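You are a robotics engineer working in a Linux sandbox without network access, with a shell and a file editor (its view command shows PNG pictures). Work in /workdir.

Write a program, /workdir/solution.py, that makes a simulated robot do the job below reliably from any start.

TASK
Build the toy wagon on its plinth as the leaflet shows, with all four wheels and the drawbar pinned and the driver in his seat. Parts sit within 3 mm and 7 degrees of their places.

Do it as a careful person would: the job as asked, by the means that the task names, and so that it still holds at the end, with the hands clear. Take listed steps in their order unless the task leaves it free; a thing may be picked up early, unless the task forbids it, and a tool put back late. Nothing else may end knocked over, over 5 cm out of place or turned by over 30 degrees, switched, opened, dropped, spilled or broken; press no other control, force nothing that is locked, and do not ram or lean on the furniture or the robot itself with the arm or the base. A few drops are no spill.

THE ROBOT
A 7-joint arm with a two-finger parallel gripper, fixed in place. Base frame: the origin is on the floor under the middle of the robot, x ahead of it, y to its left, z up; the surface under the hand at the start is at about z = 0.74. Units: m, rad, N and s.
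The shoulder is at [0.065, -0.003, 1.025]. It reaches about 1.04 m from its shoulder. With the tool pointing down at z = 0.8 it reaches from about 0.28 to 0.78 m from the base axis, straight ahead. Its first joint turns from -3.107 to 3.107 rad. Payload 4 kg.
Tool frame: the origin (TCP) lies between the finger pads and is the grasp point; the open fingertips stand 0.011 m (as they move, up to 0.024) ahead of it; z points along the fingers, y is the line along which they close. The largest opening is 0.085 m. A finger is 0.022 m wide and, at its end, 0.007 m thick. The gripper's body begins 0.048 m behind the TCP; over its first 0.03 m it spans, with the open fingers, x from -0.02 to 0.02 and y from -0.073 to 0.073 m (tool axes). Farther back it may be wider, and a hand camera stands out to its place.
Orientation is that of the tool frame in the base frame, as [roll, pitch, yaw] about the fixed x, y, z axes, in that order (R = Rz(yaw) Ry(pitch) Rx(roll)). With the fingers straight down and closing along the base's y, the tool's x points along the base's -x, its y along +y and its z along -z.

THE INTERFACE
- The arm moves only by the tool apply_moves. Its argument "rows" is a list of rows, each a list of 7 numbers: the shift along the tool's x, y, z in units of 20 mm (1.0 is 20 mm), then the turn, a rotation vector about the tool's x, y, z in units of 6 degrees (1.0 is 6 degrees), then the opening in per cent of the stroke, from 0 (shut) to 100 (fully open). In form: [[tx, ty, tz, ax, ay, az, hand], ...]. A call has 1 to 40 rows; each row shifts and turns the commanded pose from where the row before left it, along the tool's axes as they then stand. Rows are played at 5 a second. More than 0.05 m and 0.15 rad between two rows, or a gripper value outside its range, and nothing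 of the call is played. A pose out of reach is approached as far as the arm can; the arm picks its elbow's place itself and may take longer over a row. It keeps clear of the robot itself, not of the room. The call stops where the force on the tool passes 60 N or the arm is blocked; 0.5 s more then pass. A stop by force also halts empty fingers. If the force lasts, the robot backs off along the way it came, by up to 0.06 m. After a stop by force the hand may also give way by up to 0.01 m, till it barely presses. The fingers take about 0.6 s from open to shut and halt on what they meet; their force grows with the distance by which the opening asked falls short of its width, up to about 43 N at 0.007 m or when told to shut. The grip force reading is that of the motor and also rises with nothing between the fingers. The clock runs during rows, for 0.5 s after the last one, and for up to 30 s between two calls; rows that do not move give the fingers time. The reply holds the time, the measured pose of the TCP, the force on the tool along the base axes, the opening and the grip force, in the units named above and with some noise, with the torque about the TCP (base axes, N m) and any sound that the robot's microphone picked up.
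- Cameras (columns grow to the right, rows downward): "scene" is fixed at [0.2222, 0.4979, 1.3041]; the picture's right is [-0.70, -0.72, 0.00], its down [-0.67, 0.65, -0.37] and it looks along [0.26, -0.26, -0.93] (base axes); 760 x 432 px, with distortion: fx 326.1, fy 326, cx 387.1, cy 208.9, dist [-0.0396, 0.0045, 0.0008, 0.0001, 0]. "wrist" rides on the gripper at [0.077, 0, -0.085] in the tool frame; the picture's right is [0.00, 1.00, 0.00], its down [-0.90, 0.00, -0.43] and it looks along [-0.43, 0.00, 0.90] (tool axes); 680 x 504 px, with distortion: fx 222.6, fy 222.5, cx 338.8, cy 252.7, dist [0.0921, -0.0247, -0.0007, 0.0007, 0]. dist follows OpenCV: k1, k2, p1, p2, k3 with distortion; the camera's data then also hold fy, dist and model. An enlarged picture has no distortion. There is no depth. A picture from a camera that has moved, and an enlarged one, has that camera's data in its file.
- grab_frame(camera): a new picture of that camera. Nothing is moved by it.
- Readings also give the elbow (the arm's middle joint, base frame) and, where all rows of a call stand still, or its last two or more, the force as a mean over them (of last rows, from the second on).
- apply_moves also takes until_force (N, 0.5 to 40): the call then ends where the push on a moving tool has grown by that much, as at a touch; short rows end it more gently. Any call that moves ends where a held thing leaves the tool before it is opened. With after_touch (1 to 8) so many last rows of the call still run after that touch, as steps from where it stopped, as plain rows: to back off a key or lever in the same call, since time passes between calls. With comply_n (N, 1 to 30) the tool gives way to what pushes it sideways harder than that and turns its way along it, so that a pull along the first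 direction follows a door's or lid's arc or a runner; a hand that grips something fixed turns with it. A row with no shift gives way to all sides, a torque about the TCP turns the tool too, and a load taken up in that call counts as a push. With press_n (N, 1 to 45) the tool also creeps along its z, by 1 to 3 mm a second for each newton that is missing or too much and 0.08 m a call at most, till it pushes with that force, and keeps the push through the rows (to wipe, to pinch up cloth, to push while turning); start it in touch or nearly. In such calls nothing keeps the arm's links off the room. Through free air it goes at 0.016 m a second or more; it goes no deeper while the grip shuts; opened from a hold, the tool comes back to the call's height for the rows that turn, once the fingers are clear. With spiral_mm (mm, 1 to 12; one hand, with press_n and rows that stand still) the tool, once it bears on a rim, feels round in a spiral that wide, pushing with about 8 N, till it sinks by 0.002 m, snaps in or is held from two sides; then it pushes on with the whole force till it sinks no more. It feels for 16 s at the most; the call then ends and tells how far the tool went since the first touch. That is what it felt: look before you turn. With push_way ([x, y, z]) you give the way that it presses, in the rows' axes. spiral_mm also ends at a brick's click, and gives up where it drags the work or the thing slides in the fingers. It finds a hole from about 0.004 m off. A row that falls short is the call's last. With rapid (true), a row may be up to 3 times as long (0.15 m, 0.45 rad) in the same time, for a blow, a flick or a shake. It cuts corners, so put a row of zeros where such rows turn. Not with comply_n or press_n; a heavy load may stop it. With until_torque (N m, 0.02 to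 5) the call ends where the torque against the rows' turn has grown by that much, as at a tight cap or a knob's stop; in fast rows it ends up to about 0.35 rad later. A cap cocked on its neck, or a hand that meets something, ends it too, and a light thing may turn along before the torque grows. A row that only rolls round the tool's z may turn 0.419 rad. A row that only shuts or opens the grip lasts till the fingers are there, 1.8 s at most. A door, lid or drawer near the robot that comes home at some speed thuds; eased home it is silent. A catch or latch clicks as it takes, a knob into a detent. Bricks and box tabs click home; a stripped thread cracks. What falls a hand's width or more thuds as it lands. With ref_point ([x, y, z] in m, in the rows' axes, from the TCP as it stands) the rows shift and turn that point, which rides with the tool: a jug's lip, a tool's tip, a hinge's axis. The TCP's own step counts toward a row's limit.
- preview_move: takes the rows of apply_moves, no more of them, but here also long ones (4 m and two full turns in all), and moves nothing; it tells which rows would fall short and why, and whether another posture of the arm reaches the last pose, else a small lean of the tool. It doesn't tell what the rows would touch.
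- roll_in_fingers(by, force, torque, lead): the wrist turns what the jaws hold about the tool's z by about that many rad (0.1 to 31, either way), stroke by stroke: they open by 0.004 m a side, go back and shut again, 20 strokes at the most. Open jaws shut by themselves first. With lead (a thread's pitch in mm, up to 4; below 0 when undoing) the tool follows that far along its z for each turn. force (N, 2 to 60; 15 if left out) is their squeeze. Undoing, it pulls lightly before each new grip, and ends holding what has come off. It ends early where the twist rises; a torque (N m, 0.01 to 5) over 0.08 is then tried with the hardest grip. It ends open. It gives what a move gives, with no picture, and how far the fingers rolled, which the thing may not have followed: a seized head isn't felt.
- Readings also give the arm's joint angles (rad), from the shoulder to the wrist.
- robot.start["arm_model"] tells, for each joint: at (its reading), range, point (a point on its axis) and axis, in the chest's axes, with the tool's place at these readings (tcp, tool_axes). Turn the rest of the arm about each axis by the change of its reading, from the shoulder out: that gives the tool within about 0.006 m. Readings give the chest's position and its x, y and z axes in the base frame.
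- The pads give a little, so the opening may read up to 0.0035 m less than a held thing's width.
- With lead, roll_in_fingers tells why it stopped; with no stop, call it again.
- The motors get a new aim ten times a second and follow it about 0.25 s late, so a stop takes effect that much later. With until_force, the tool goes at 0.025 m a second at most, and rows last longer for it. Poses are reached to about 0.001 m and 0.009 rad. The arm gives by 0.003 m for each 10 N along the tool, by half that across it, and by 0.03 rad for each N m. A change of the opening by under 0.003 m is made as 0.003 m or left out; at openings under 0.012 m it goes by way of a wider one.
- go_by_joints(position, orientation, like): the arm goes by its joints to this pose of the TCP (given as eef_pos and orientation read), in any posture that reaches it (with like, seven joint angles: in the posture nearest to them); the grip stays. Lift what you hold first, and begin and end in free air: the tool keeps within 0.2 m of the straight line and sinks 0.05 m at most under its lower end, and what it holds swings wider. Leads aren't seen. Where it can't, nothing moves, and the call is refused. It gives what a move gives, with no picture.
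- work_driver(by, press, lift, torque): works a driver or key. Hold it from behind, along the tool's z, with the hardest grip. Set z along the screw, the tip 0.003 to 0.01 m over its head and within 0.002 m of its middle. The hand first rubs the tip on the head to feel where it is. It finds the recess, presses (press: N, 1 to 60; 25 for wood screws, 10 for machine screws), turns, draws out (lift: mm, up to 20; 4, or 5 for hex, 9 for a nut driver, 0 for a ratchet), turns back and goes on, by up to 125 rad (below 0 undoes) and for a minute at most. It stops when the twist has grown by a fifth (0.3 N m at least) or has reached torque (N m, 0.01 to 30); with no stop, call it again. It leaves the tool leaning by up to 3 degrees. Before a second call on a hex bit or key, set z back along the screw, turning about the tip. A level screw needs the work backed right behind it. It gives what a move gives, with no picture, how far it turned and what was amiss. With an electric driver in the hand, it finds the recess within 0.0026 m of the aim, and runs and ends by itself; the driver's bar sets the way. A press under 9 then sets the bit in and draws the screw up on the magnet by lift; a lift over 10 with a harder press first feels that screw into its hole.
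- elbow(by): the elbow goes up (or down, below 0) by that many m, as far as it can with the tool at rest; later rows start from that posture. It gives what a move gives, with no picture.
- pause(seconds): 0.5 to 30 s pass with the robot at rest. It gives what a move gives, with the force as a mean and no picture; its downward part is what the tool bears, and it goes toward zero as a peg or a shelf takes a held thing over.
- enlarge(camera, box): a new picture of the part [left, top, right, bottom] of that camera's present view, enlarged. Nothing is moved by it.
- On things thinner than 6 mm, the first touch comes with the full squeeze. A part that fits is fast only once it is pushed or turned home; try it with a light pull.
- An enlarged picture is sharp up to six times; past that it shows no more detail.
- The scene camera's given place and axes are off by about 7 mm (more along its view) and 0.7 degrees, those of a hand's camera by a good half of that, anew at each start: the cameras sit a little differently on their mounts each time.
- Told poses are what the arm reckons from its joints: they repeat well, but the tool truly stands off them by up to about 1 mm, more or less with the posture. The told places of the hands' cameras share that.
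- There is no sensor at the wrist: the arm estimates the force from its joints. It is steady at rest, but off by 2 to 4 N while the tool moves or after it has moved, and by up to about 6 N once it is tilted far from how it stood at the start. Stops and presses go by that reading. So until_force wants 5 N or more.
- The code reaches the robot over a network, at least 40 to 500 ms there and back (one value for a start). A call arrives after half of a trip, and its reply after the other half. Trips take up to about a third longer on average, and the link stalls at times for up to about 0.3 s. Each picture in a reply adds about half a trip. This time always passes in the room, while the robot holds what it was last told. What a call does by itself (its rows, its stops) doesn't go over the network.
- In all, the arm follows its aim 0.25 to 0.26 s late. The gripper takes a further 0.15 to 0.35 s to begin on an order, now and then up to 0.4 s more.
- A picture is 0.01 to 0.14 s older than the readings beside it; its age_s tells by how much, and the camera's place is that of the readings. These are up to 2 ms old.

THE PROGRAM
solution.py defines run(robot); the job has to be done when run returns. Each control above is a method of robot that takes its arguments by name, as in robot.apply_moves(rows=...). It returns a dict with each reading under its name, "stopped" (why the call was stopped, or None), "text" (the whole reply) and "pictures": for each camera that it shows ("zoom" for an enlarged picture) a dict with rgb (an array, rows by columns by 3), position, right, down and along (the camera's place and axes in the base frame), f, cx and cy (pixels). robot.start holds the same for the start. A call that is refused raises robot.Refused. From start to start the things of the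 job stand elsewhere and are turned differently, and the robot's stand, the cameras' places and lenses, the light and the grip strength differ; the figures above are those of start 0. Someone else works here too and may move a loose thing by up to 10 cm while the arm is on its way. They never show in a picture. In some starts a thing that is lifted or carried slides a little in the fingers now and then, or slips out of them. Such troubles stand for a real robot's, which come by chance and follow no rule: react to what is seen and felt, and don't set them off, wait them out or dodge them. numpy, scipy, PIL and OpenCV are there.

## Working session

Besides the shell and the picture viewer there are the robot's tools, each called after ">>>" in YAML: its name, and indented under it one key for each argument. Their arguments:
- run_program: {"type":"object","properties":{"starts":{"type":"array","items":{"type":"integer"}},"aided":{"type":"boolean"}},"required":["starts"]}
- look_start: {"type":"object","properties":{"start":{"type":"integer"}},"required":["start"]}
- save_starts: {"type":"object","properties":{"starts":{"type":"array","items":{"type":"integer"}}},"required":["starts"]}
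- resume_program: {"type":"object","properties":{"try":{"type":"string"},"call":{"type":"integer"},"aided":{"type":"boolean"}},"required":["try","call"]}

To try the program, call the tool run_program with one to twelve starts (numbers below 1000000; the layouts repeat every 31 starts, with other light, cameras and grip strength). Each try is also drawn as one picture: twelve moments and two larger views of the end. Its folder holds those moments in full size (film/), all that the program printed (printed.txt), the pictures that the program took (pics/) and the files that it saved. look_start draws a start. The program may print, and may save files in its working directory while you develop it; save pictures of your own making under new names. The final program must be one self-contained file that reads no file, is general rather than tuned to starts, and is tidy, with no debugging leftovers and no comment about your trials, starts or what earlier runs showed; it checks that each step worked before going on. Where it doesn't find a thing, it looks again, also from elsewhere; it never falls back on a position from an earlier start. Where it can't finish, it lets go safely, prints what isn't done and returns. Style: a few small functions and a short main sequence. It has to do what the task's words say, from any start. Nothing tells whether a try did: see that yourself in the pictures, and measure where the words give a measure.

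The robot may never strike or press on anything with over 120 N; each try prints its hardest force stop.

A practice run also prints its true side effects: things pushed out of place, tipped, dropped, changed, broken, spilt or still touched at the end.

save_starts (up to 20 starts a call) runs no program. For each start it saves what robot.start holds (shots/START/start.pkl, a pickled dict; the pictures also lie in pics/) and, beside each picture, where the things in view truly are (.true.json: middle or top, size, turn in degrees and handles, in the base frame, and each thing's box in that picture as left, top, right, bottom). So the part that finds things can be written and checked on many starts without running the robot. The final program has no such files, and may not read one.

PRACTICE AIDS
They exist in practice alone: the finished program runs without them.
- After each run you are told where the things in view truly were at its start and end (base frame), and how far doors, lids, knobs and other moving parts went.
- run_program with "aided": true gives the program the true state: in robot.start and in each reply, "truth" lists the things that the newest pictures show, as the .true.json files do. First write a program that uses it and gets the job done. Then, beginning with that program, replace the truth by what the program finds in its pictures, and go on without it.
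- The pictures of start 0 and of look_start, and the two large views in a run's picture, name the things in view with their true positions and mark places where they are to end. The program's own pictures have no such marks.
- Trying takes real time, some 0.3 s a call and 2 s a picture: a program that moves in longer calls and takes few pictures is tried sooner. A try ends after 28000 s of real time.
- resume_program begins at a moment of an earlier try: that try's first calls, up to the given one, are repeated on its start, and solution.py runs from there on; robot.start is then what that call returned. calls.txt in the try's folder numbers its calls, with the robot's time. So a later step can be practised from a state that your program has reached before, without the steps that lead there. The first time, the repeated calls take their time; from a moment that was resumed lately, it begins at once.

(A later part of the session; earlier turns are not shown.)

>>> run_program:
  starts: [16,0,5,10,18,20,21,22,25,26,28,29]
  aided: true

```text
start 16: the program ran to its end; ended at 2574 s after 1071 calls; force stops 0; side effects: none; picture: runs/036_start16/film.png
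truly, at the start (base frame, m): wooden linchpin middle [0.433, 0.594, 0.759], turned -31.0 degrees; wooden linchpin middle [0.796, 0.098, 0.759], turned 43.0 degrees; wooden linchpin middle [0.562, 0.148, 0.759], turned -180.0 degrees; wagon wheel middle [0.388, 0.493, 0.783], turned 49.0 degrees; wagon wheel middle [0.447, 0.561, 0.783], turned 49.0 degrees; wagon wheel middle [0.684, 0.239, 0.783], turned 49.0 degrees; wagon wheel middle [0.742, 0.307, 0.783], turned 49.0 degrees; turned stake middle [0.282, 0.599, 0.789], turned -41.0 degrees; turned stake middle [0.311, 0.633, 0.789], turned -41.0 degrees; turned stake middle [0.316, 0.57, 0.789], turned -41.0 degrees; turned stake middle [0.345, 0.604, 0.789], turned -41.0 degrees; side rail middle [0.904, 0.165, 0.757], turned 169.0 degrees; side rail middle [0.76, 0.196, 0.757], turned -97.0 degrees; drawbar middle [0.494, 0.26, 0.757], turned -149.0 degrees; wagon seat middle [0.656, 0.293, 0.773], turned 96.0 degrees; toy driver middle [0.401, 0.319, 0.778], turned -168.0 degrees
truly, at the end (base frame, m): wooden linchpin middle [0.551, 0.503, 0.791], turned 83.0 degrees; wooden linchpin middle [0.669, 0.402, 0.79], turned 164.0 degrees; wooden linchpin middle [0.512, 0.339, 0.812], turned -170.0 degrees; wooden linchpin middle [0.47, 0.409, 0.79], turned 40.0 degrees; wooden linchpin middle [0.588, 0.308, 0.79], turned -75.0 degrees; wagon wheel middle [0.656, 0.413, 0.787], turned 49.0 degrees; wagon wheel middle [0.564, 0.492, 0.787], turned 49.0 degrees; wagon wheel middle [0.575, 0.319, 0.787], turned 49.0 degrees; wagon wheel middle [0.483, 0.398, 0.787], turned -131.0 degrees; turned stake middle [0.543, 0.417, 0.837], turned -73.0 degrees; turned stake middle [0.586, 0.381, 0.837], turned -10.0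 degrees; turned stake middle [0.644, 0.449, 0.837], turned -131.0 degrees; turned stake middle [0.602, 0.486, 0.837], turned -142.0 degrees; side rail middle [0.615, 0.415, 0.864], turned 139.0 degrees; side rail middle [0.573, 0.452, 0.864], turned -41.0 degrees; drawbar middle [0.487, 0.308, 0.792], turned -39.0 degrees
48:DROP wheel | 49:Setback: the wheel has slipped out of the fingers | 94:DROP wheel | 95:Setback: the wheel has slipped out of the fingers | 146:DROP seat | 147:Setback: the seat has slipped out of the fingers | 288:DROP linchpin | 289:Setback: the linchpin has slipped out of the fingers | 546:DROP linchpin | 547:Setback: the linchpin has slipped out of the fingers | 740:Setback: the stake has left its place | 764:DROP stake | 765:Setback: the stake has slipped out of the fingers | 810:Shove side rail [  33. -410.  -58.] [-67.  67.   0.] [ 0.41 -0.41 -0.82] | 827:DROP side rail | 828:Setback: the side rail has slipped out of the fingers | 878:DROP seat | 879:Setback: the seat has slipped out of the fingers | 923:DROP seat | 924:Setback: the seat has slipped out of the fingers | 949:DROP seat | 950:Setback: the seat has slipped out of the fingers | 974:DROP seat | 975:Setback: the seat has slipped out of the fingers | 992:Shove seat [-108. -359.  -48.] [-95.   0.   0.] [ 0.09 -0.33 -0.94] | 1052:DROP driver | 1053:Setback: the driver has slipped out of the fingers | 1071:The wagon is built. | 1071 calls 3088s cpu 279s

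start 0: the program ran to its end; ended at 2843 s after 1350 calls; force stops 0; side effects: none; picture: runs/036_start0/film.png
truly, at the start (base frame, m): wooden linchpin middle [0.345, 0.687, 0.759], turned 57.0 degrees; wooden linchpin middle [0.373, 0.537, 0.759], turned -121.0 degrees; wooden linchpin middle [0.527, 0.524, 0.759], turned -134.0 degrees; wooden linchpin middle [0.719, 0.109, 0.759], turned 172.0 degrees; wagon wheel middle [0.394, 0.476, 0.783], turned 41.0 degrees; wagon wheel middle [0.462, 0.535, 0.783], turned 41.0 degrees; wagon wheel middle [0.65, 0.182, 0.783], turned 41.0 degrees; wagon wheel middle [0.718, 0.241, 0.783], turned 41.0 degrees; turned stake middle [0.304, 0.597, 0.789], turned -49.0 degrees; turned stake middle [0.338, 0.626, 0.789], turned -49.0 degrees; turned stake middle [0.334, 0.563, 0.789], turned -49.0 degrees; turned stake middle [0.368, 0.592, 0.789], turned -49.0 degrees; side rail middle [0.541, 0.191, 0.757], turned 102.0 degrees; side rail middle [0.468, 0.131, 0.757], turned -135.0 degrees; drawbar middle [0.186, 0.497, 0.757], turned -90.0 degrees; wagon seat middle [0.442, 0.25, 0.773], turned 98.0 degrees
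truly, at the end (base frame, m): wooden linchpin middle [0.494, 0.305, 0.812], turned -129.0 degrees; wooden linchpin middle [0.564, 0.263, 0.79], turned 73.0 degrees; wooden linchpin middle [0.463, 0.381, 0.79], turned -106.0 degrees; wooden linchpin middle [0.557, 0.461, 0.79], turned -124.0 degrees; wagon wheel middle [0.474, 0.368, 0.787], turned 41.0 degrees; wagon wheel middle [0.568, 0.449, 0.787], turned -139.0 degrees; wagon wheel middle [0.553, 0.276, 0.787], turned 41.0 degrees; wagon wheel middle [0.647, 0.357, 0.787], turned 41.0 degrees; turned stake middle [0.573, 0.336, 0.837], turned -58.0 degrees; turned stake middle [0.536, 0.378, 0.837], turned 146.0 degrees; turned stake middle [0.641, 0.395, 0.837], turned -49.0 degrees; turned stake middle [0.605, 0.437, 0.837], turned -109.0 degrees; side rail middle [0.57, 0.408, 0.864], turned 131.0 degrees; side rail middle [0.607, 0.365, 0.864], turned -49.0 degrees; drawbar middle [0.464, 0.279, 0.792], turned -49.0 degrees; wagon seat middle [0.694, -0.037, 0.767], turned 161.0 degrees
200:DROP linchpin | 201:Setback: the linchpin has slipped out of the fingers | 441:DROP seat | 442:Setback: the seat has slipped out of the fingers | 466:DROP seat | 467:Setback: the seat has slipped out of the fingers | 495:DROP drawbar | 496:Setback: the drawbar has slipped out of the fingers | 566:Setback: the linchpin has slipped out of the fingers | 657:DROP stake | 658:Setback: the stake has slipped out of the fingers | 743:Setback: the side rail has slipped out of the fingers | 796:DROP side rail | 797:Setback: the side rail has slipped out of the fingers | 826:DROP side rail | 827:Setback: the side rail has slipped out of the fingers | 945:DROP seat | 946:Setback: the seat has slipped out of the fingers | 1040:DROP seat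 | 1041:Setback: the seat has slipped out of the fingers | 1134:DROP seat | 1135:Setback: the seat has slipped out of the fingers | 1210:DROP seat | 1211:Setback: the seat has slipped out of the fingers | 1253:Astray [  14.   64.   28.   44.   -6.   82. -108.] [-154. -387.   -6.] [-154. -387.   25.] [ -35.   64.    0.   47.   18.   79. -120.] | 1255:Setback: the seat has slipped out of the fingers | 1349:DROP seat | 1350:Setback: the seat has slipped out of the fingers | 1350:WATCHDOG setbacks | 1350 calls 3192s cpu 299s

start 5: the program ran to its end; ended at 3098 s after 1345 calls; force stops 0; side effects: none; picture: runs/036_start5/film.png
truly, at the start (base frame, m): wooden linchpin middle [0.131, 0.479, 0.759], turned -59.0 degrees; wooden linchpin middle [-0.024, 0.631, 0.759], turned -126.0 degrees; wooden linchpin middle [0.251, 0.398, 0.759], turned 76.0 degrees; wooden linchpin middle [0.492, 0.118, 0.759], turned 40.0 degrees; wooden linchpin middle [0.513, 0.382, 0.759], turned 40.0 degrees; wagon wheel middle [0.221, 0.548, 0.783], turned 51.0 degrees; wagon wheel middle [0.278, 0.618, 0.783], turned 51.0 degrees; wagon wheel middle [0.525, 0.303, 0.783], turned 51.0 degrees; wagon wheel middle [0.581, 0.373, 0.783], turned 51.0 degrees; turned stake middle [0.112, 0.651, 0.789], turned -39.0 degrees; turned stake middle [0.14, 0.686, 0.789], turned -39.0 degrees; turned stake middle [0.147, 0.623, 0.789], turned -39.0 degrees; turned stake middle [0.175, 0.658, 0.789], turned -39.0 degrees; side rail middle [0.642, 0.359, 0.757], turned -22.0 degrees; side rail middle [0.691, 0.204, 0.757], turned 159.0 degrees; drawbar middle [0.249, 0.468, 0.757], turned -38.0 degrees
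truly, at the end (base frame, m): wooden linchpin middle [0.306, 0.466, 0.79], turned -73.0 degrees; wooden linchpin middle [0.426, 0.368, 0.79], turned -4.0 degrees; wooden linchpin middle [0.504, 0.464, 0.79], turned -116.0 degrees; wooden linchpin middle [0.35, 0.397, 0.812], turned -156.0 degrees; wooden linchpin middle [0.385, 0.562, 0.79], turned -73.0 degrees; wagon wheel middle [0.319, 0.456, 0.787], turned 51.0 degrees; wagon wheel middle [0.398, 0.552, 0.787], turned 51.0 degrees; wagon wheel middle [0.413, 0.379, 0.787], turned 51.0 degrees; wagon wheel middle [0.491, 0.475, 0.787], turned 51.0 degrees; turned stake middle [0.478, 0.511, 0.837], turned 37.0 degrees; turned stake middle [0.435, 0.547, 0.837], turned -79.0 degrees; turned stake middle [0.379, 0.476, 0.837], turned -103.0 degrees; turned stake middle [0.305, 0.594, 0.766], turned 179.0 degrees; side rail middle [0.642, 0.359, 0.757], turned -22.0 degrees; side rail middle [0.691, 0.204, 0.757], turned 159.0 degrees; drawbar middle [0.325, 0.367, 0.792], turned -39.0 degrees
204:Setback: the linchpin has slipped out of the fingers | 231:Setback: the linchpin has slid too far in the fingers | 409:DROP linchpin | 410:Setback: the linchpin has slipped out of the fingers | 538:Setback: the linchpin has slipped out of the fingers | 640:Setback: the stake has slipped out of the fingers | 664:DROP stake | 665:Setback: the stake has slipped out of the fingers | 727:DROP stake | 728:Setback: the stake has slipped out of the fingers | 843:Setback: no spare stake is to be seen | 912:Setback: no spare stake is to be seen | 988:Setback: no spare stake is to be seen | 1066:Setback: no spare stake is to be seen | 1142:Setback: no spare stake is to be seen | 1213:Setback: no spare stake is to be seen | 1279:Setback: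 no spare stake is to be seen | 1345:Setback: no spare stake is to be seen | 1345:WATCHDOG setbacks | 1345 calls 3618s cpu 587s

start 10: the program ran to its end; ended at 2792 s after 1251 calls; force stops 0; side effects: none; picture: runs/036_start10/film.png
truly, at the start (base frame, m): wooden linchpin middle [0.139, 0.678, 0.759], turned -175.0 degrees; wooden linchpin middle [0.203, 0.743, 0.759], turned 58.0 degrees; wooden linchpin middle [0.108, 0.455, 0.759], turned -159.0 degrees; wooden linchpin middle [0.692, 0.177, 0.759], turned 18.0 degrees; wooden linchpin middle [0.577, 0.107, 0.759], turned 128.0 degrees; wagon wheel middle [0.278, 0.52, 0.783], turned 52.0 degrees; wagon wheel middle [0.334, 0.59, 0.783], turned 52.0 degrees; wagon wheel middle [0.585, 0.279, 0.783], turned 52.0 degrees; wagon wheel middle [0.64, 0.349, 0.783], turned 52.0 degrees; turned stake middle [0.167, 0.621, 0.789], turned -38.0 degrees; turned stake middle [0.195, 0.657, 0.789], turned -38.0 degrees; turned stake middle [0.203, 0.593, 0.789], turned -38.0 degrees; turned stake middle [0.231, 0.629, 0.789], turned -38.0 degrees; side rail middle [0.803, 0.201, 0.757], turned -42.0 degrees; side rail middle [0.572, 0.407, 0.757], turned 80.0 degrees; drawbar middle [0.41, 0.295, 0.757], turned 98.0 degrees
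truly, at the end (base frame, m): wooden linchpin middle [0.409, 0.37, 0.812], turned -103.0 degrees; wooden linchpin middle [0.441, 0.536, 0.79], turned 84.0 degrees; wooden linchpin middle [0.365, 0.439, 0.79], turned 41.0 degrees; wooden linchpin middle [0.563, 0.44, 0.79], turned -71.0 degrees; wooden linchpin middle [0.486, 0.343, 0.79], turned 108.0 degrees; wagon wheel middle [0.378, 0.428, 0.787], turned 52.0 degrees; wagon wheel middle [0.455, 0.525, 0.787], turned 52.0 degrees; wagon wheel middle [0.473, 0.353, 0.787], turned 52.0 degrees; wagon wheel middle [0.549, 0.451, 0.787], turned -128.0 degrees; turned stake middle [0.437, 0.45, 0.837], turned -68.0 degrees; turned stake middle [0.537, 0.486, 0.837], turned -83.0 degrees; turned stake middle [0.493, 0.521, 0.837], turned 6.0 degrees; turned stake middle [0.429, 0.62, 0.748], turned -128.0 degrees; side rail middle [0.804, 0.201, 0.757], turned -42.0 degrees; side rail middle [0.287, 0.363, 0.757], turned -9.0 degrees; drawbar middle [0.385, 0.339, 0.792], turned -38.0 degrees
375:DROP drawbar | 376:Setback: the drawbar has slipped out of the fingers | 437:Setback: the drawbar does not go in | 471:DROP drawbar | 472:Setback: the drawbar has slipped out of the fingers | 589:DROP stake | 590:Setback: the stake has slipped out of the fingers | 716:Setback: no spare stake is to be seen | 795:Setback: no spare stake is to be seen | 862:Setback: no spare stake is to be seen | 950:Setback: no spare stake is to be seen | 1023:Setback: no spare stake is to be seen | 1106:Setback: no spare stake is to be seen | 1177:Setback: no spare stake is to be seen | 1250:Setback: no spare stake is to be seen | 1251:Not done: stake, side rail, side rail, seat, driver | 1251 calls 3411s cpu 467s

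start 18: the program ran to its end; ended at 1491 s after 595 calls; force stops 0; side effects: none; picture: runs/036_start18/film.png
truly, at the start (base frame, m): wooden linchpin middle [0.423, 0.511, 0.759], turned -48.0 degrees; wooden linchpin middle [0.399, 0.439, 0.759], turned -96.0 degrees; wooden linchpin middle [0.649, -0.146, 0.759], turned 166.0 degrees; wooden linchpin middle [0.456, -0.058, 0.759], turned 117.0 degrees; wagon wheel middle [0.549, 0.36, 0.783], turned 5.0 degrees; wagon wheel middle [0.638, 0.369, 0.783], turned 5.0 degrees; wagon wheel middle [0.585, -0.028, 0.783], turned 5.0 degrees; wagon wheel middle [0.674, -0.02, 0.783], turned 5.0 degrees; turned stake middle [0.546, 0.511, 0.789], turned -85.0 degrees; turned stake middle [0.591, 0.515, 0.789], turned -85.0 degrees; turned stake middle [0.55, 0.466, 0.789], turned -85.0 degrees; turned stake middle [0.595, 0.47, 0.789], turned -85.0 degrees; side rail middle [0.665, -0.2, 0.757], turned 97.0 degrees; side rail middle [0.732, -0.09, 0.757], turned 108.0 degrees; drawbar middle [0.617, 0.279, 0.757], turned 141.0 degrees; wagon seat middle [0.438, 0.29, 0.773], turned -98.0 degrees
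truly, at the end (base frame, m): wooden linchpin middle [0.424, 0.508, 0.759], turned -48.0 degrees; wooden linchpin middle [0.397, 0.436, 0.759], turned -96.0 degrees; wooden linchpin middle [0.624, 0.592, 0.759], turned -32.0 degrees; wooden linchpin middle [0.652, -0.146, 0.759], turned 166.0 degrees; wooden linchpin middle [0.459, -0.06, 0.759], turned 117.0 degrees; wagon wheel middle [0.673, 0.236, 0.787], turned 6.0 degrees; wagon wheel middle [0.49, -0.233, 0.764], turned 2.0 degrees; wagon wheel middle [0.588, -0.114, 0.764], turned -35.0 degrees; wagon wheel middle [0.685, 0.116, 0.787], turned -174.0 degrees; turned stake middle [0.546, 0.51, 0.789], turned -85.0 degrees; turned stake middle [0.591, 0.514, 0.789], turned -85.0 degrees; turned stake middle [0.55, 0.465, 0.789], turned -85.0 degrees; turned stake middle [0.595, 0.469, 0.789], turned -85.0 degrees; side rail middle [0.665, -0.201, 0.757], turned 97.0 degrees; side rail middle [0.732, -0.09, 0.757], turned 108.0 degrees; drawbar middle [0.592, 0.229, 0.779], turned -78.0 degrees
31:DROP wheel | 32:Setback: the wheel has slipped out of the fingers | 58:DROP drawbar | 59:Setback: the drawbar has slipped out of the fingers | 187:Setback: the wheel does not go in | 234:DROP wheel | 235:Setback: the wheel has slipped out of the fingers | 282:DROP wheel | 283:Setback: the wheel has slipped out of the fingers | 372:Setback: the wheel does not go in | 468:Setback: the wheel does not go in | 494:Setback: no way is found to take the drawbar | 511:Setback: no way is found to take the drawbar | 588:Setback: the wheel does not go in | 595:Not done: wheel, wheel, linchpin, linchpin, linchpin, linchpin, drawbar, linchpin, stake, stake, stake, stake, side rail, side rail, seat, driver | 595 calls 1813s cpu 270s

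start 20: the program ran to its end; ended at 2676 s after 1285 calls; force stops 0; side effects: none; picture: runs/036_start20/film.png
truly, at the start (base frame, m): wooden linchpin middle [0.175, 0.663, 0.759], turned 141.0 degrees; wooden linchpin middle [0.102, 0.479, 0.759], turned -17.0 degrees; wooden linchpin middle [0.601, 0.345, 0.759], turned -9.0 degrees; wagon wheel middle [0.281, 0.482, 0.783], turned 48.0 degrees; wagon wheel middle [0.341, 0.549, 0.783], turned 48.0 degrees; wagon wheel middle [0.569, 0.219, 0.783], turned 48.0 degrees; wagon wheel middle [0.63, 0.286, 0.783], turned 48.0 degrees; turned stake middle [0.177, 0.591, 0.789], turned -42.0 degrees; turned stake middle [0.208, 0.625, 0.789], turned -42.0 degrees; turned stake middle [0.211, 0.561, 0.789], turned -42.0 degrees; turned stake middle [0.241, 0.594, 0.789], turned -42.0 degrees; side rail middle [0.764, 0.113, 0.757], turned -77.0 degrees; side rail middle [0.4, 0.198, 0.757], turned -32.0 degrees; drawbar middle [0.161, 0.409, 0.757], turned 43.0 degrees; wagon seat middle [0.349, 0.253, 0.773], turned 147.0 degrees; toy driver middle [0.576, 0.062, 0.778], turned 145.0 degrees
truly, at the end (base frame, m): wooden linchpin middle [0.4, 0.324, 0.812], turned 29.0 degrees; wooden linchpin middle [0.474, 0.291, 0.79], turned 58.0 degrees; wooden linchpin middle [0.36, 0.396, 0.79], turned -56.0 degrees; wooden linchpin middle [0.558, 0.382, 0.79], turned -77.0 degrees; wooden linchpin middle [0.445, 0.487, 0.79], turned -76.0 degrees; wagon wheel middle [0.373, 0.384, 0.787], turned -133.0 degrees; wagon wheel middle [0.457, 0.475, 0.787], turned -133.0 degrees; wagon wheel middle [0.461, 0.302, 0.787], turned 47.0 degrees; wagon wheel middle [0.546, 0.393, 0.787], turned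 47.0 degrees; turned stake middle [0.433, 0.402, 0.837], turned -42.0 degrees; turned stake middle [0.536, 0.43, 0.837], turned -43.0 degrees; turned stake middle [0.474, 0.364, 0.837], turned 76.0 degrees; turned stake middle [0.495, 0.468, 0.837], turned -87.0 degrees; side rail middle [0.505, 0.397, 0.864], turned -43.0 degrees; side rail middle [0.464, 0.436, 0.864], turned -43.0 degrees; drawbar middle [0.373, 0.296, 0.792], turned -43.0 degrees
89:DROP wheel | 90:Setback: the wheel has slipped out of the fingers | 366:Setback: the fingers have missed the linchpin | 411:DROP linchpin | 412:Setback: the linchpin has slipped out of the fingers | 497:DROP seat | 498:Setback: the seat has slipped out of the fingers | 654:DROP stake | 655:Setback: the stake has slipped out of the fingers | 825:DROP seat | 826:Setback: the seat has slipped out of the fingers | 854:DROP seat | 855:Setback: the seat has slipped out of the fingers | 887:DROP seat | 888:Setback: the seat has slipped out of the fingers | 949:DROP seat | 950:Setback: the seat has slipped out of the fingers | 1029:DROP seat | 1030:Setback: the seat has slipped out of the fingers | 1124:DROP seat | 1125:Setback: the seat has slipped out of the fingers | 1153:DROP seat | 1154:Setback: the seat has slipped out of the fingers | 1283:DROP seat | 1284:Setback: the seat has slipped out of the fingers | 1285:Not done: seat, driver | 1285 calls 3136s cpu 249s

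start 21: the program ran to its end; ended at 2670 s after 1267 calls; force stops 0; side effects: none; picture: runs/036_start21/film.png
truly, at the start (base frame, m): wooden linchpin middle [0.02, 0.439, 0.759], turned 176.0 degrees; wooden linchpin middle [0.391, 0.411, 0.759], turned 18.0 degrees; wooden linchpin middle [0.045, 0.497, 0.759], turned 123.0 degrees; wooden linchpin middle [0.355, 0.196, 0.759], turned 40.0 degrees; wooden linchpin middle [0.495, -0.08, 0.763], turned -177.0 degrees; wagon wheel middle [0.279, 0.406, 0.783], turned 45.0 degrees; wagon wheel middle [0.343, 0.469, 0.783], turned 45.0 degrees; wagon wheel middle [0.552, 0.128, 0.783], turned 45.0 degrees; wagon wheel middle [0.616, 0.191, 0.783], turned 45.0 degrees; turned stake middle [0.182, 0.52, 0.789], turned -45.0 degrees; turned stake middle [0.214, 0.552, 0.789], turned -45.0 degrees; turned stake middle [0.213, 0.488, 0.789], turned -45.0 degrees; turned stake middle [0.245, 0.52, 0.789], turned -45.0 degrees; side rail middle [0.709, 0.14, 0.757], turned -112.0 degrees; side rail middle [0.481, 0.176, 0.757], turned 161.0 degrees; drawbar middle [0.248, 0.232, 0.757], turned -142.0 degrees
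truly, at the end (base frame, m): wooden linchpin middle [0.462, 0.204, 0.79], turned -77.0 degrees; wooden linchpin middle [0.389, 0.241, 0.812], turned 159.0 degrees; wooden linchpin middle [0.354, 0.314, 0.79], turned 109.0 degrees; wooden linchpin middle [0.55, 0.29, 0.79], turned -130.0 degrees; wooden linchpin middle [0.442, 0.401, 0.79], turned 97.0 degrees; wagon wheel middle [0.366, 0.302, 0.787], turned 44.0 degrees; wagon wheel middle [0.454, 0.389, 0.787], turned 44.0 degrees; wagon wheel middle [0.45, 0.216, 0.787], turned 44.0 degrees; wagon wheel middle [0.538, 0.302, 0.787], turned 44.0 degrees; turned stake middle [0.427, 0.316, 0.837], turned -45.0 degrees; turned stake middle [0.53, 0.339, 0.837], turned -46.0 degrees; turned stake middle [0.491, 0.379, 0.837], turned -45.0 degrees; turned stake middle [0.466, 0.277, 0.837], turned -48.0 degrees; side rail middle [0.459, 0.348, 0.864], turned -46.0 degrees; side rail middle [0.499, 0.308, 0.864], turned 134.0 degrees; drawbar middle [0.361, 0.214, 0.792], turned -46.0 degrees
375:DROP drawbar | 376:Setback: the drawbar has slipped out of the fingers | 403:DROP drawbar | 404:Setback: the drawbar has slipped out of the fingers | 431:DROP drawbar | 432:Setback: the drawbar has slipped out of the fingers | 458:DROP drawbar | 459:Setback: the drawbar has slipped out of the fingers | 575:DROP stake | 576:Setback: the stake has slipped out of the fingers | 671:DROP stake | 672:Setback: the stake has slipped out of the fingers | 789:DROP seat | 790:Setback: the seat has slipped out of the fingers | 836:DROP seat | 837:Setback: the seat has slipped out of the fingers | 883:DROP seat | 884:Setback: the seat has slipped out of the fingers | 982:DROP seat | 983:Setback: the seat has slipped out of the fingers | 1010:DROP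 seat | 1011:Setback: the seat has slipped out of the fingers | 1056:DROP seat | 1057:Setback: the seat has slipped out of the fingers | 1237:DROP seat | 1238:Setback: the seat has slipped out of the fingers | 1265:DROP seat | 1266:Setback: the seat has slipped out of the fingers | 1267:Not done: seat, driver | 1267 calls 3152s cpu 302s

start 22: the program ran to its end; ended at 1847 s after 749 calls; force stops 0; side effects: none; picture: runs/036_start22/film.png
truly, at the start (base frame, m): wooden linchpin middle [0.197, 0.237, 0.759], turned 73.0 degrees; wooden linchpin middle [0.24, 0.302, 0.759], turned 70.0 degrees; wooden linchpin middle [0.031, 0.603, 0.759], turned -127.0 degrees; wooden linchpin middle [0.411, 0.194, 0.759], turned 44.0 degrees; wooden linchpin middle [0.501, 0.29, 0.759], turned 144.0 degrees; wagon wheel middle [0.207, 0.467, 0.783], turned 43.0 degrees; wagon wheel middle [0.273, 0.528, 0.783], turned 43.0 degrees; wagon wheel middle [0.473, 0.181, 0.783], turned 43.0 degrees; wagon wheel middle [0.538, 0.243, 0.783], turned 43.0 degrees; turned stake middle [0.113, 0.584, 0.789], turned -47.0 degrees; turned stake middle [0.146, 0.615, 0.789], turned -47.0 degrees; turned stake middle [0.143, 0.551, 0.789], turned -47.0 degrees; turned stake middle [0.176, 0.582, 0.789], turned -47.0 degrees; side rail middle [0.512, 0.155, 0.757], turned 139.0 degrees; side rail middle [0.567, 0.059, 0.757], turned -9.0 degrees; drawbar middle [0.163, 0.351, 0.757], turned -61.0 degrees
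truly, at the end (base frame, m): wooden linchpin middle [0.475, 0.344, 0.79], turned 123.0 degrees; wooden linchpin middle [0.384, 0.26, 0.79], turned -153.0 degrees; wooden linchpin middle [0.312, 0.3, 0.812], turned 62.0 degrees; wooden linchpin middle [0.371, 0.458, 0.79], turned -12.0 degrees; wooden linchpin middle [0.279, 0.374, 0.79], turned 31.0 degrees; wagon wheel middle [0.291, 0.362, 0.787], turned 43.0 degrees; wagon wheel middle [0.382, 0.446, 0.787], turned -137.0 degrees; wagon wheel middle [0.372, 0.273, 0.787], turned 42.0 degrees; wagon wheel middle [0.464, 0.356, 0.787], turned 43.0 degrees; turned stake middle [0.39, 0.334, 0.837], turned -84.0 degrees; turned stake middle [0.353, 0.374, 0.837], turned -80.0 degrees; turned stake middle [0.457, 0.394, 0.837], turned -81.0 degrees; turned stake middle [0.419, 0.435, 0.837], turned -78.0 degrees; side rail middle [0.386, 0.405, 0.864], turned 132.0 degrees; side rail middle [0.424, 0.364, 0.864], turned -47.0 degrees; drawbar middle [0.283, 0.273, 0.792], turned -48.0 degrees
323:DROP linchpin | 324:Setback: the linchpin has slipped out of the fingers | 593:DROP side rail | 594:Setback: the side rail has slipped out of the fingers | 652:DROP side rail | 653:Setback: the side rail has slipped out of the fingers | 749:The wagon is built. | 749 calls 2521s cpu 183s

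start 25: the program ran to its end; ended at 2141 s after 835 calls; force stops 0; side effects: none; picture: runs/036_start25/film.png
truly, at the start (base frame, m): wooden linchpin middle [0.266, 0.299, 0.759], turned 120.0 degrees; wooden linchpin middle [0.259, 0.649, 0.759], turned 39.0 degrees; wooden linchpin middle [0.112, 0.461, 0.759], turned 25.0 degrees; wooden linchpin middle [0.602, 0.225, 0.759], turned -40.0 degrees; wooden linchpin middle [0.696, -0.018, 0.759], turned -62.0 degrees; wagon wheel middle [0.319, 0.449, 0.783], turned 41.0 degrees; wagon wheel middle [0.387, 0.508, 0.783], turned 41.0 degrees; wagon wheel middle [0.574, 0.154, 0.783], turned 41.0 degrees; wagon wheel middle [0.642, 0.213, 0.783], turned 41.0 degrees; turned stake middle [0.23, 0.57, 0.789], turned -49.0 degrees; turned stake middle [0.264, 0.599, 0.789], turned -49.0 degrees; turned stake middle [0.259, 0.536, 0.789], turned -49.0 degrees; turned stake middle [0.293, 0.565, 0.789], turned -49.0 degrees; side rail middle [0.418, 0.176, 0.757], turned -53.0 degrees; side rail middle [0.609, -0.028, 0.757], turned -64.0 degrees; drawbar middle [0.348, 0.372, 0.757], turned -16.0 degrees
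truly, at the end (base frame, m): wooden linchpin middle [0.483, 0.434, 0.79], turned 96.0 degrees; wooden linchpin middle [0.42, 0.277, 0.812], turned 88.0 degrees; wooden linchpin middle [0.584, 0.317, 0.79], turned -83.0 degrees; wooden linchpin middle [0.49, 0.236, 0.79], turned 51.0 degrees; wooden linchpin middle [0.389, 0.353, 0.79], turned 54.0 degrees; wagon wheel middle [0.4, 0.341, 0.787], turned -139.0 degrees; wagon wheel middle [0.494, 0.421, 0.787], turned 41.0 degrees; wagon wheel middle [0.479, 0.248, 0.787], turned 41.0 degrees; wagon wheel middle [0.573, 0.33, 0.787], turned -139.0 degrees; turned stake middle [0.462, 0.351, 0.837], turned -49.0 degrees; turned stake middle [0.498, 0.309, 0.837], turned -60.0 degrees; turned stake middle [0.567, 0.367, 0.837], turned -79.0 degrees; turned stake middle [0.53, 0.41, 0.837], turned -79.0 degrees; side rail middle [0.496, 0.381, 0.864], turned -49.0 degrees; side rail middle [0.533, 0.338, 0.864], turned -49.0 degrees; drawbar middle [0.39, 0.251, 0.792], turned -49.0 degrees
47:DROP wheel | 48:Setback: the wheel has slipped out of the fingers | 49:Astray [  4.  23.  16.  85. -19.  65.  58.] [-150. -315.  215.] [-151. -314.  200.] [-47.  23.   0.  82. -12.  65.  52.] | 345:DROP linchpin | 346:Setback: the linchpin has slipped out of the fingers | 373:DROP linchpin | 374:Setback: the linchpin has slipped out of the fingers | 482:DROP drawbar | 483:Setback: the drawbar has slipped out of the fingers | 637:DROP stake | 638:Setback: the stake has slipped out of the fingers | 794:DROP driver | 795:Setback: the driver has slipped out of the fingers | 835:The wagon is built. | 835 calls 2662s cpu 146s

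start 26: the program ran to its end; ended at 2870 s after 1338 calls; force stops 0; side effects: none; picture: runs/036_start26/film.png
truly, at the start (base frame, m): wooden linchpin middle [0.284, 0.37, 0.759], turned -160.0 degrees; wooden linchpin middle [0.363, 0.147, 0.759], turned -13.0 degrees; wooden linchpin middle [0.219, 0.307, 0.759], turned 23.0 degrees; wooden linchpin middle [0.757, 0.089, 0.759], turned 72.0 degrees; wooden linchpin middle [0.424, -0.006, 0.759], turned 38.0 degrees; wagon wheel middle [0.353, 0.34, 0.783], turned 41.0 degrees; wagon wheel middle [0.421, 0.399, 0.783], turned 41.0 degrees; wagon wheel middle [0.607, 0.045, 0.783], turned 41.0 degrees; wagon wheel middle [0.676, 0.104, 0.783], turned 41.0 degrees; turned stake middle [0.263, 0.461, 0.789], turned -49.0 degrees; turned stake middle [0.298, 0.491, 0.789], turned -49.0 degrees; turned stake middle [0.293, 0.427, 0.789], turned -49.0 degrees; turned stake middle [0.327, 0.457, 0.789], turned -49.0 degrees; side rail middle [0.718, -0.008, 0.757], turned 55.0 degrees; side rail middle [0.528, 0.097, 0.757], turned 95.0 degrees; drawbar middle [0.474, 0.319, 0.757], turned -56.0 degrees
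truly, at the end (base frame, m): wooden linchpin middle [0.452, 0.168, 0.812], turned 30.0 degrees; wooden linchpin middle [0.616, 0.208, 0.79], turned 31.0 degrees; wooden linchpin middle [0.421, 0.244, 0.79], turned -103.0 degrees; wooden linchpin middle [0.522, 0.127, 0.79], turned 52.0 degrees; wooden linchpin middle [0.515, 0.325, 0.79], turned 55.0 degrees; wagon wheel middle [0.432, 0.231, 0.787], turned -139.0 degrees; wagon wheel middle [0.526, 0.312, 0.787], turned -139.0 degrees; wagon wheel middle [0.511, 0.14, 0.787], turned 41.0 degrees; wagon wheel middle [0.605, 0.221, 0.787], turned 41.0 degrees; turned stake middle [0.494, 0.242, 0.837], turned -38.0 degrees; turned stake middle [0.531, 0.199, 0.837], turned -118.0 degrees; turned stake middle [0.599, 0.258, 0.837], turned -83.0 degrees; turned stake middle [0.563, 0.301, 0.837], turned -95.0 degrees; side rail middle [0.565, 0.229, 0.864], turned 131.0 degrees; side rail middle [0.529, 0.272, 0.864], turned -50.0 degrees; drawbar middle [0.422, 0.143, 0.792], turned -49.0 degrees
36:DROP drawbar | 37:Setback: the drawbar has slipped out of the fingers | 288:DROP linchpin | 289:Setback: the linchpin has slipped out of the fingers | 598:DROP stake | 599:Setback: the stake has slipped out of the fingers | 656:DROP stake | 657:Setback: the stake has slipped out of the fingers | 733:Setback: the stake has left its place | 807:DROP seat | 808:Setback: the seat has slipped out of the fingers | 887:Setback: no spare seat is to be seen | 964:Setback: no spare seat is to be seen | 1039:Setback: no spare seat is to be seen | 1113:Setback: no spare seat is to be seen | 1189:Setback: no spare seat is to be seen | 1260:Setback: no spare seat is to be seen | 1337:Setback: no spare seat is to be seen | 1338:Not done: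 seat, driver | 1338 calls 3273s cpu 367s

start 28: the program ran to its end; ended at 1478 s after 655 calls; force stops 0; side effects: none; picture: runs/036_start28/film.png
truly, at the start (base frame, m): wooden linchpin middle [0.316, 0.502, 0.759], turned -105.0 degrees; wooden linchpin middle [0.719, 0.206, 0.759], turned -160.0 degrees; wooden linchpin middle [0.662, 0.157, 0.759], turned -128.0 degrees; wagon wheel middle [0.237, 0.526, 0.783], turned 46.0 degrees; wagon wheel middle [0.299, 0.59, 0.783], turned 46.0 degrees; wagon wheel middle [0.517, 0.255, 0.783], turned 46.0 degrees; wagon wheel middle [0.58, 0.319, 0.783], turned 46.0 degrees; turned stake middle [0.137, 0.638, 0.789], turned -44.0 degrees; turned stake middle [0.169, 0.607, 0.789], turned -44.0 degrees; turned stake middle [0.2, 0.639, 0.789], turned -44.0 degrees; side rail middle [0.629, 0.264, 0.757], turned 168.0 degrees; side rail middle [0.533, 0.043, 0.757], turned 48.0 degrees; drawbar middle [0.28, 0.31, 0.757], turned 158.0 degrees; wagon seat middle [0.414, 0.149, 0.773], turned 169.0 degrees; toy driver middle [0.358, 0.263, 0.778], turned 96.0 degrees; wagon chassis middle [0.412, 0.427, 0.795], turned -44.0 degrees
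truly, at the end (base frame, m): wooden linchpin middle [0.313, 0.436, 0.79], turned 120.0 degrees; wooden linchpin middle [0.399, 0.525, 0.79], turned 125.0 degrees; wooden linchpin middle [0.351, 0.363, 0.812], turned 64.0 degrees; wagon wheel middle [0.326, 0.424, 0.787], turned 46.0 degrees; wagon wheel middle [0.412, 0.513, 0.787], turned 46.0 degrees; wagon wheel middle [0.413, 0.34, 0.787], turned -134.0 degrees; wagon wheel middle [0.499, 0.429, 0.787], turned -134.0 degrees; turned stake middle [0.489, 0.467, 0.837], turned 1.0 degrees; turned stake middle [0.23, 0.369, 0.759], turned -105.0 degrees; turned stake middle [0.449, 0.506, 0.837], turned -55.0 degrees; side rail middle [0.629, 0.264, 0.757], turned 168.0 degrees; side rail middle [0.533, 0.043, 0.757], turned 48.0 degrees; drawbar middle [0.324, 0.336, 0.792], turned -44.0 degrees; wagon seat middle [0.413, 0.149, 0.773], turned 169.0 degrees; toy driver middle [0.358, 0.263, 0.778], turned 96.0 degrees; grey jig board middle [0.371, 0.384, 0.765], turned -44.0 degrees
50:DROP wheel | 51:Setback: the wheel has slipped out of the fingers | 446:DROP stake | 447:Setback: the stake has slipped out of the fingers | 467:DROP stake | 468:Setback: the stake has slipped out of the fingers | 490:DROP stake | 491:Setback: the stake has slipped out of the fingers | 522:DROP stake | 523:Setback: the stake has slipped out of the fingers | 583:Shove stake [-107.  307.  -56.] [10. -2.  0.] [-0. -0. -1.] | 601:Setback: the fingers have missed the stake | 655:CRASH e(bare, square(3 + view.f / 90)) > 0, floor.pose[2, 3])
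             ~~~~~~~~~~~~^^^^^^^^^^^^^^^^^^^^^^^^^^^^^^^^^^^^^^^^^^^^^^^^^^^^^^^^^^^^^^^^^^^^^^
  File "solution.py", line 951, in edge_guesses
    for slope in np.gradient(plan_view(view, logs, plane, 2 * half), axis=(0, 1)))
                             ~~~~~~~~~^^^^^^^^^^^^^^^^^^^^^^^^^^^^^
  File "solution.py", line 673, in plan_view
    return cv2.remap(picture, pixels.astype(np.float32), None, cv2.INTER_LINEAR)
           ~~~~~~~~~^^^^^^^^^^^^^^^^^^^^^^^^^^^^^^^^^^^^^^^^^^^^^^^^^^^^^^^^^^^^
cv2.error: OpenCV(4.12.0) /io/opencv/modules/imgproc/src/imgwarp.cpp:1703: error: (-215:Assertion failed) !_map1.empty() in function 'remap'

 | 655 calls 1992s cpu 170s

start 29: the program ran to its end; ended at 817 s after 305 calls; force stops 0; side effects: none; picture: runs/036_start29/film.png
truly, at the start (base frame, m): wooden linchpin middle [0.204, 0.552, 0.759], turned 38.0 degrees; wooden linchpin middle [0.083, 0.598, 0.759], turned 176.0 degrees; wooden linchpin middle [0.321, 0.4, 0.759], turned -144.0 degrees; wooden linchpin middle [0.484, 0.213, 0.759], turned 90.0 degrees; wagon wheel middle [0.307, 0.491, 0.783], turned 38.0 degrees; wagon wheel middle [0.378, 0.546, 0.783], turned 38.0 degrees; wagon wheel middle [0.549, 0.184, 0.783], turned 38.0 degrees; wagon wheel middle [0.619, 0.24, 0.783], turned 38.0 degrees; turned stake middle [0.223, 0.616, 0.789], turned -52.0 degrees; turned stake middle [0.259, 0.643, 0.789], turned -52.0 degrees; turned stake middle [0.251, 0.58, 0.789], turned -52.0 degrees; turned stake middle [0.287, 0.608, 0.789], turned -52.0 degrees; side rail middle [0.659, 0.191, 0.757], turned -66.0 degrees; side rail middle [0.616, 0.335, 0.757], turned 147.0 degrees; drawbar middle [0.422, 0.483, 0.757], turned -22.0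 degrees; wagon seat middle [0.53, 0.257, 0.773], turned -136.0 degrees
truly, at the end (base frame, m): wooden linchpin middle [0.207, 0.554, 0.759], turned 38.0 degrees; wooden linchpin middle [0.086, 0.598, 0.759], turned 176.0 degrees; wooden linchpin middle [0.317, 0.395, 0.757], turned -148.0 degrees; wooden linchpin middle [0.487, 0.217, 0.759], turned 97.0 degrees; wooden linchpin middle [0.602, 0.05, 0.759], turned 40.0 degrees; wagon wheel middle [0.383, 0.378, 0.787], turned 38.0 degrees; wagon wheel middle [0.48, 0.455, 0.787], turned -142.0 degrees; wagon wheel middle [0.549, 0.184, 0.783], turned 38.0 degrees; wagon wheel middle [0.555, 0.359, 0.787], turned -142.0 degrees; turned stake middle [0.223, 0.615, 0.789], turned -52.0 degrees; turned stake middle [0.259, 0.643, 0.789], turned -52.0 degrees; turned stake middle [0.251, 0.58, 0.789], turned -52.0 degrees; turned stake middle [0.287, 0.608, 0.789], turned -52.0 degrees; side rail middle [0.659, 0.191, 0.757], turned -66.0 degrees; side rail middle [0.614, 0.318, 0.757], turned -27.0 degrees; drawbar middle [0.72, 0.084, 0.757], turned -52.0 degrees
70:DROP side rail | 71:Setback: the side rail has slipped out of the fingers | 112:DROP wheel | 113:Setback: the wheel has slipped out of the fingers | 170:DROP seat | 171:Setback: the seat has slipped out of the fingers | 190:Shove seat [-121. -109.  -48.] [ 6. 24.  0.] [-0.  0. -1.] | 200:Setback: no way is found to take the seat | 217:Setback: no way is found to take the seat | 233:Setback: no way is found to take the seat | 251:Setback: no way is found to take the seat | 270:Setback: no way is found to take the seat | 287:Setback: no way is found to take the seat | 304:Setback: no way is found to take the seat | 305:Not done: wheel, linchpin, linchpin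, linchpin, linchpin, drawbar, linchpin, stake, stake, stake, stake, side rail, side rail, seat, driver | 305 calls 930s cpu 226s
```

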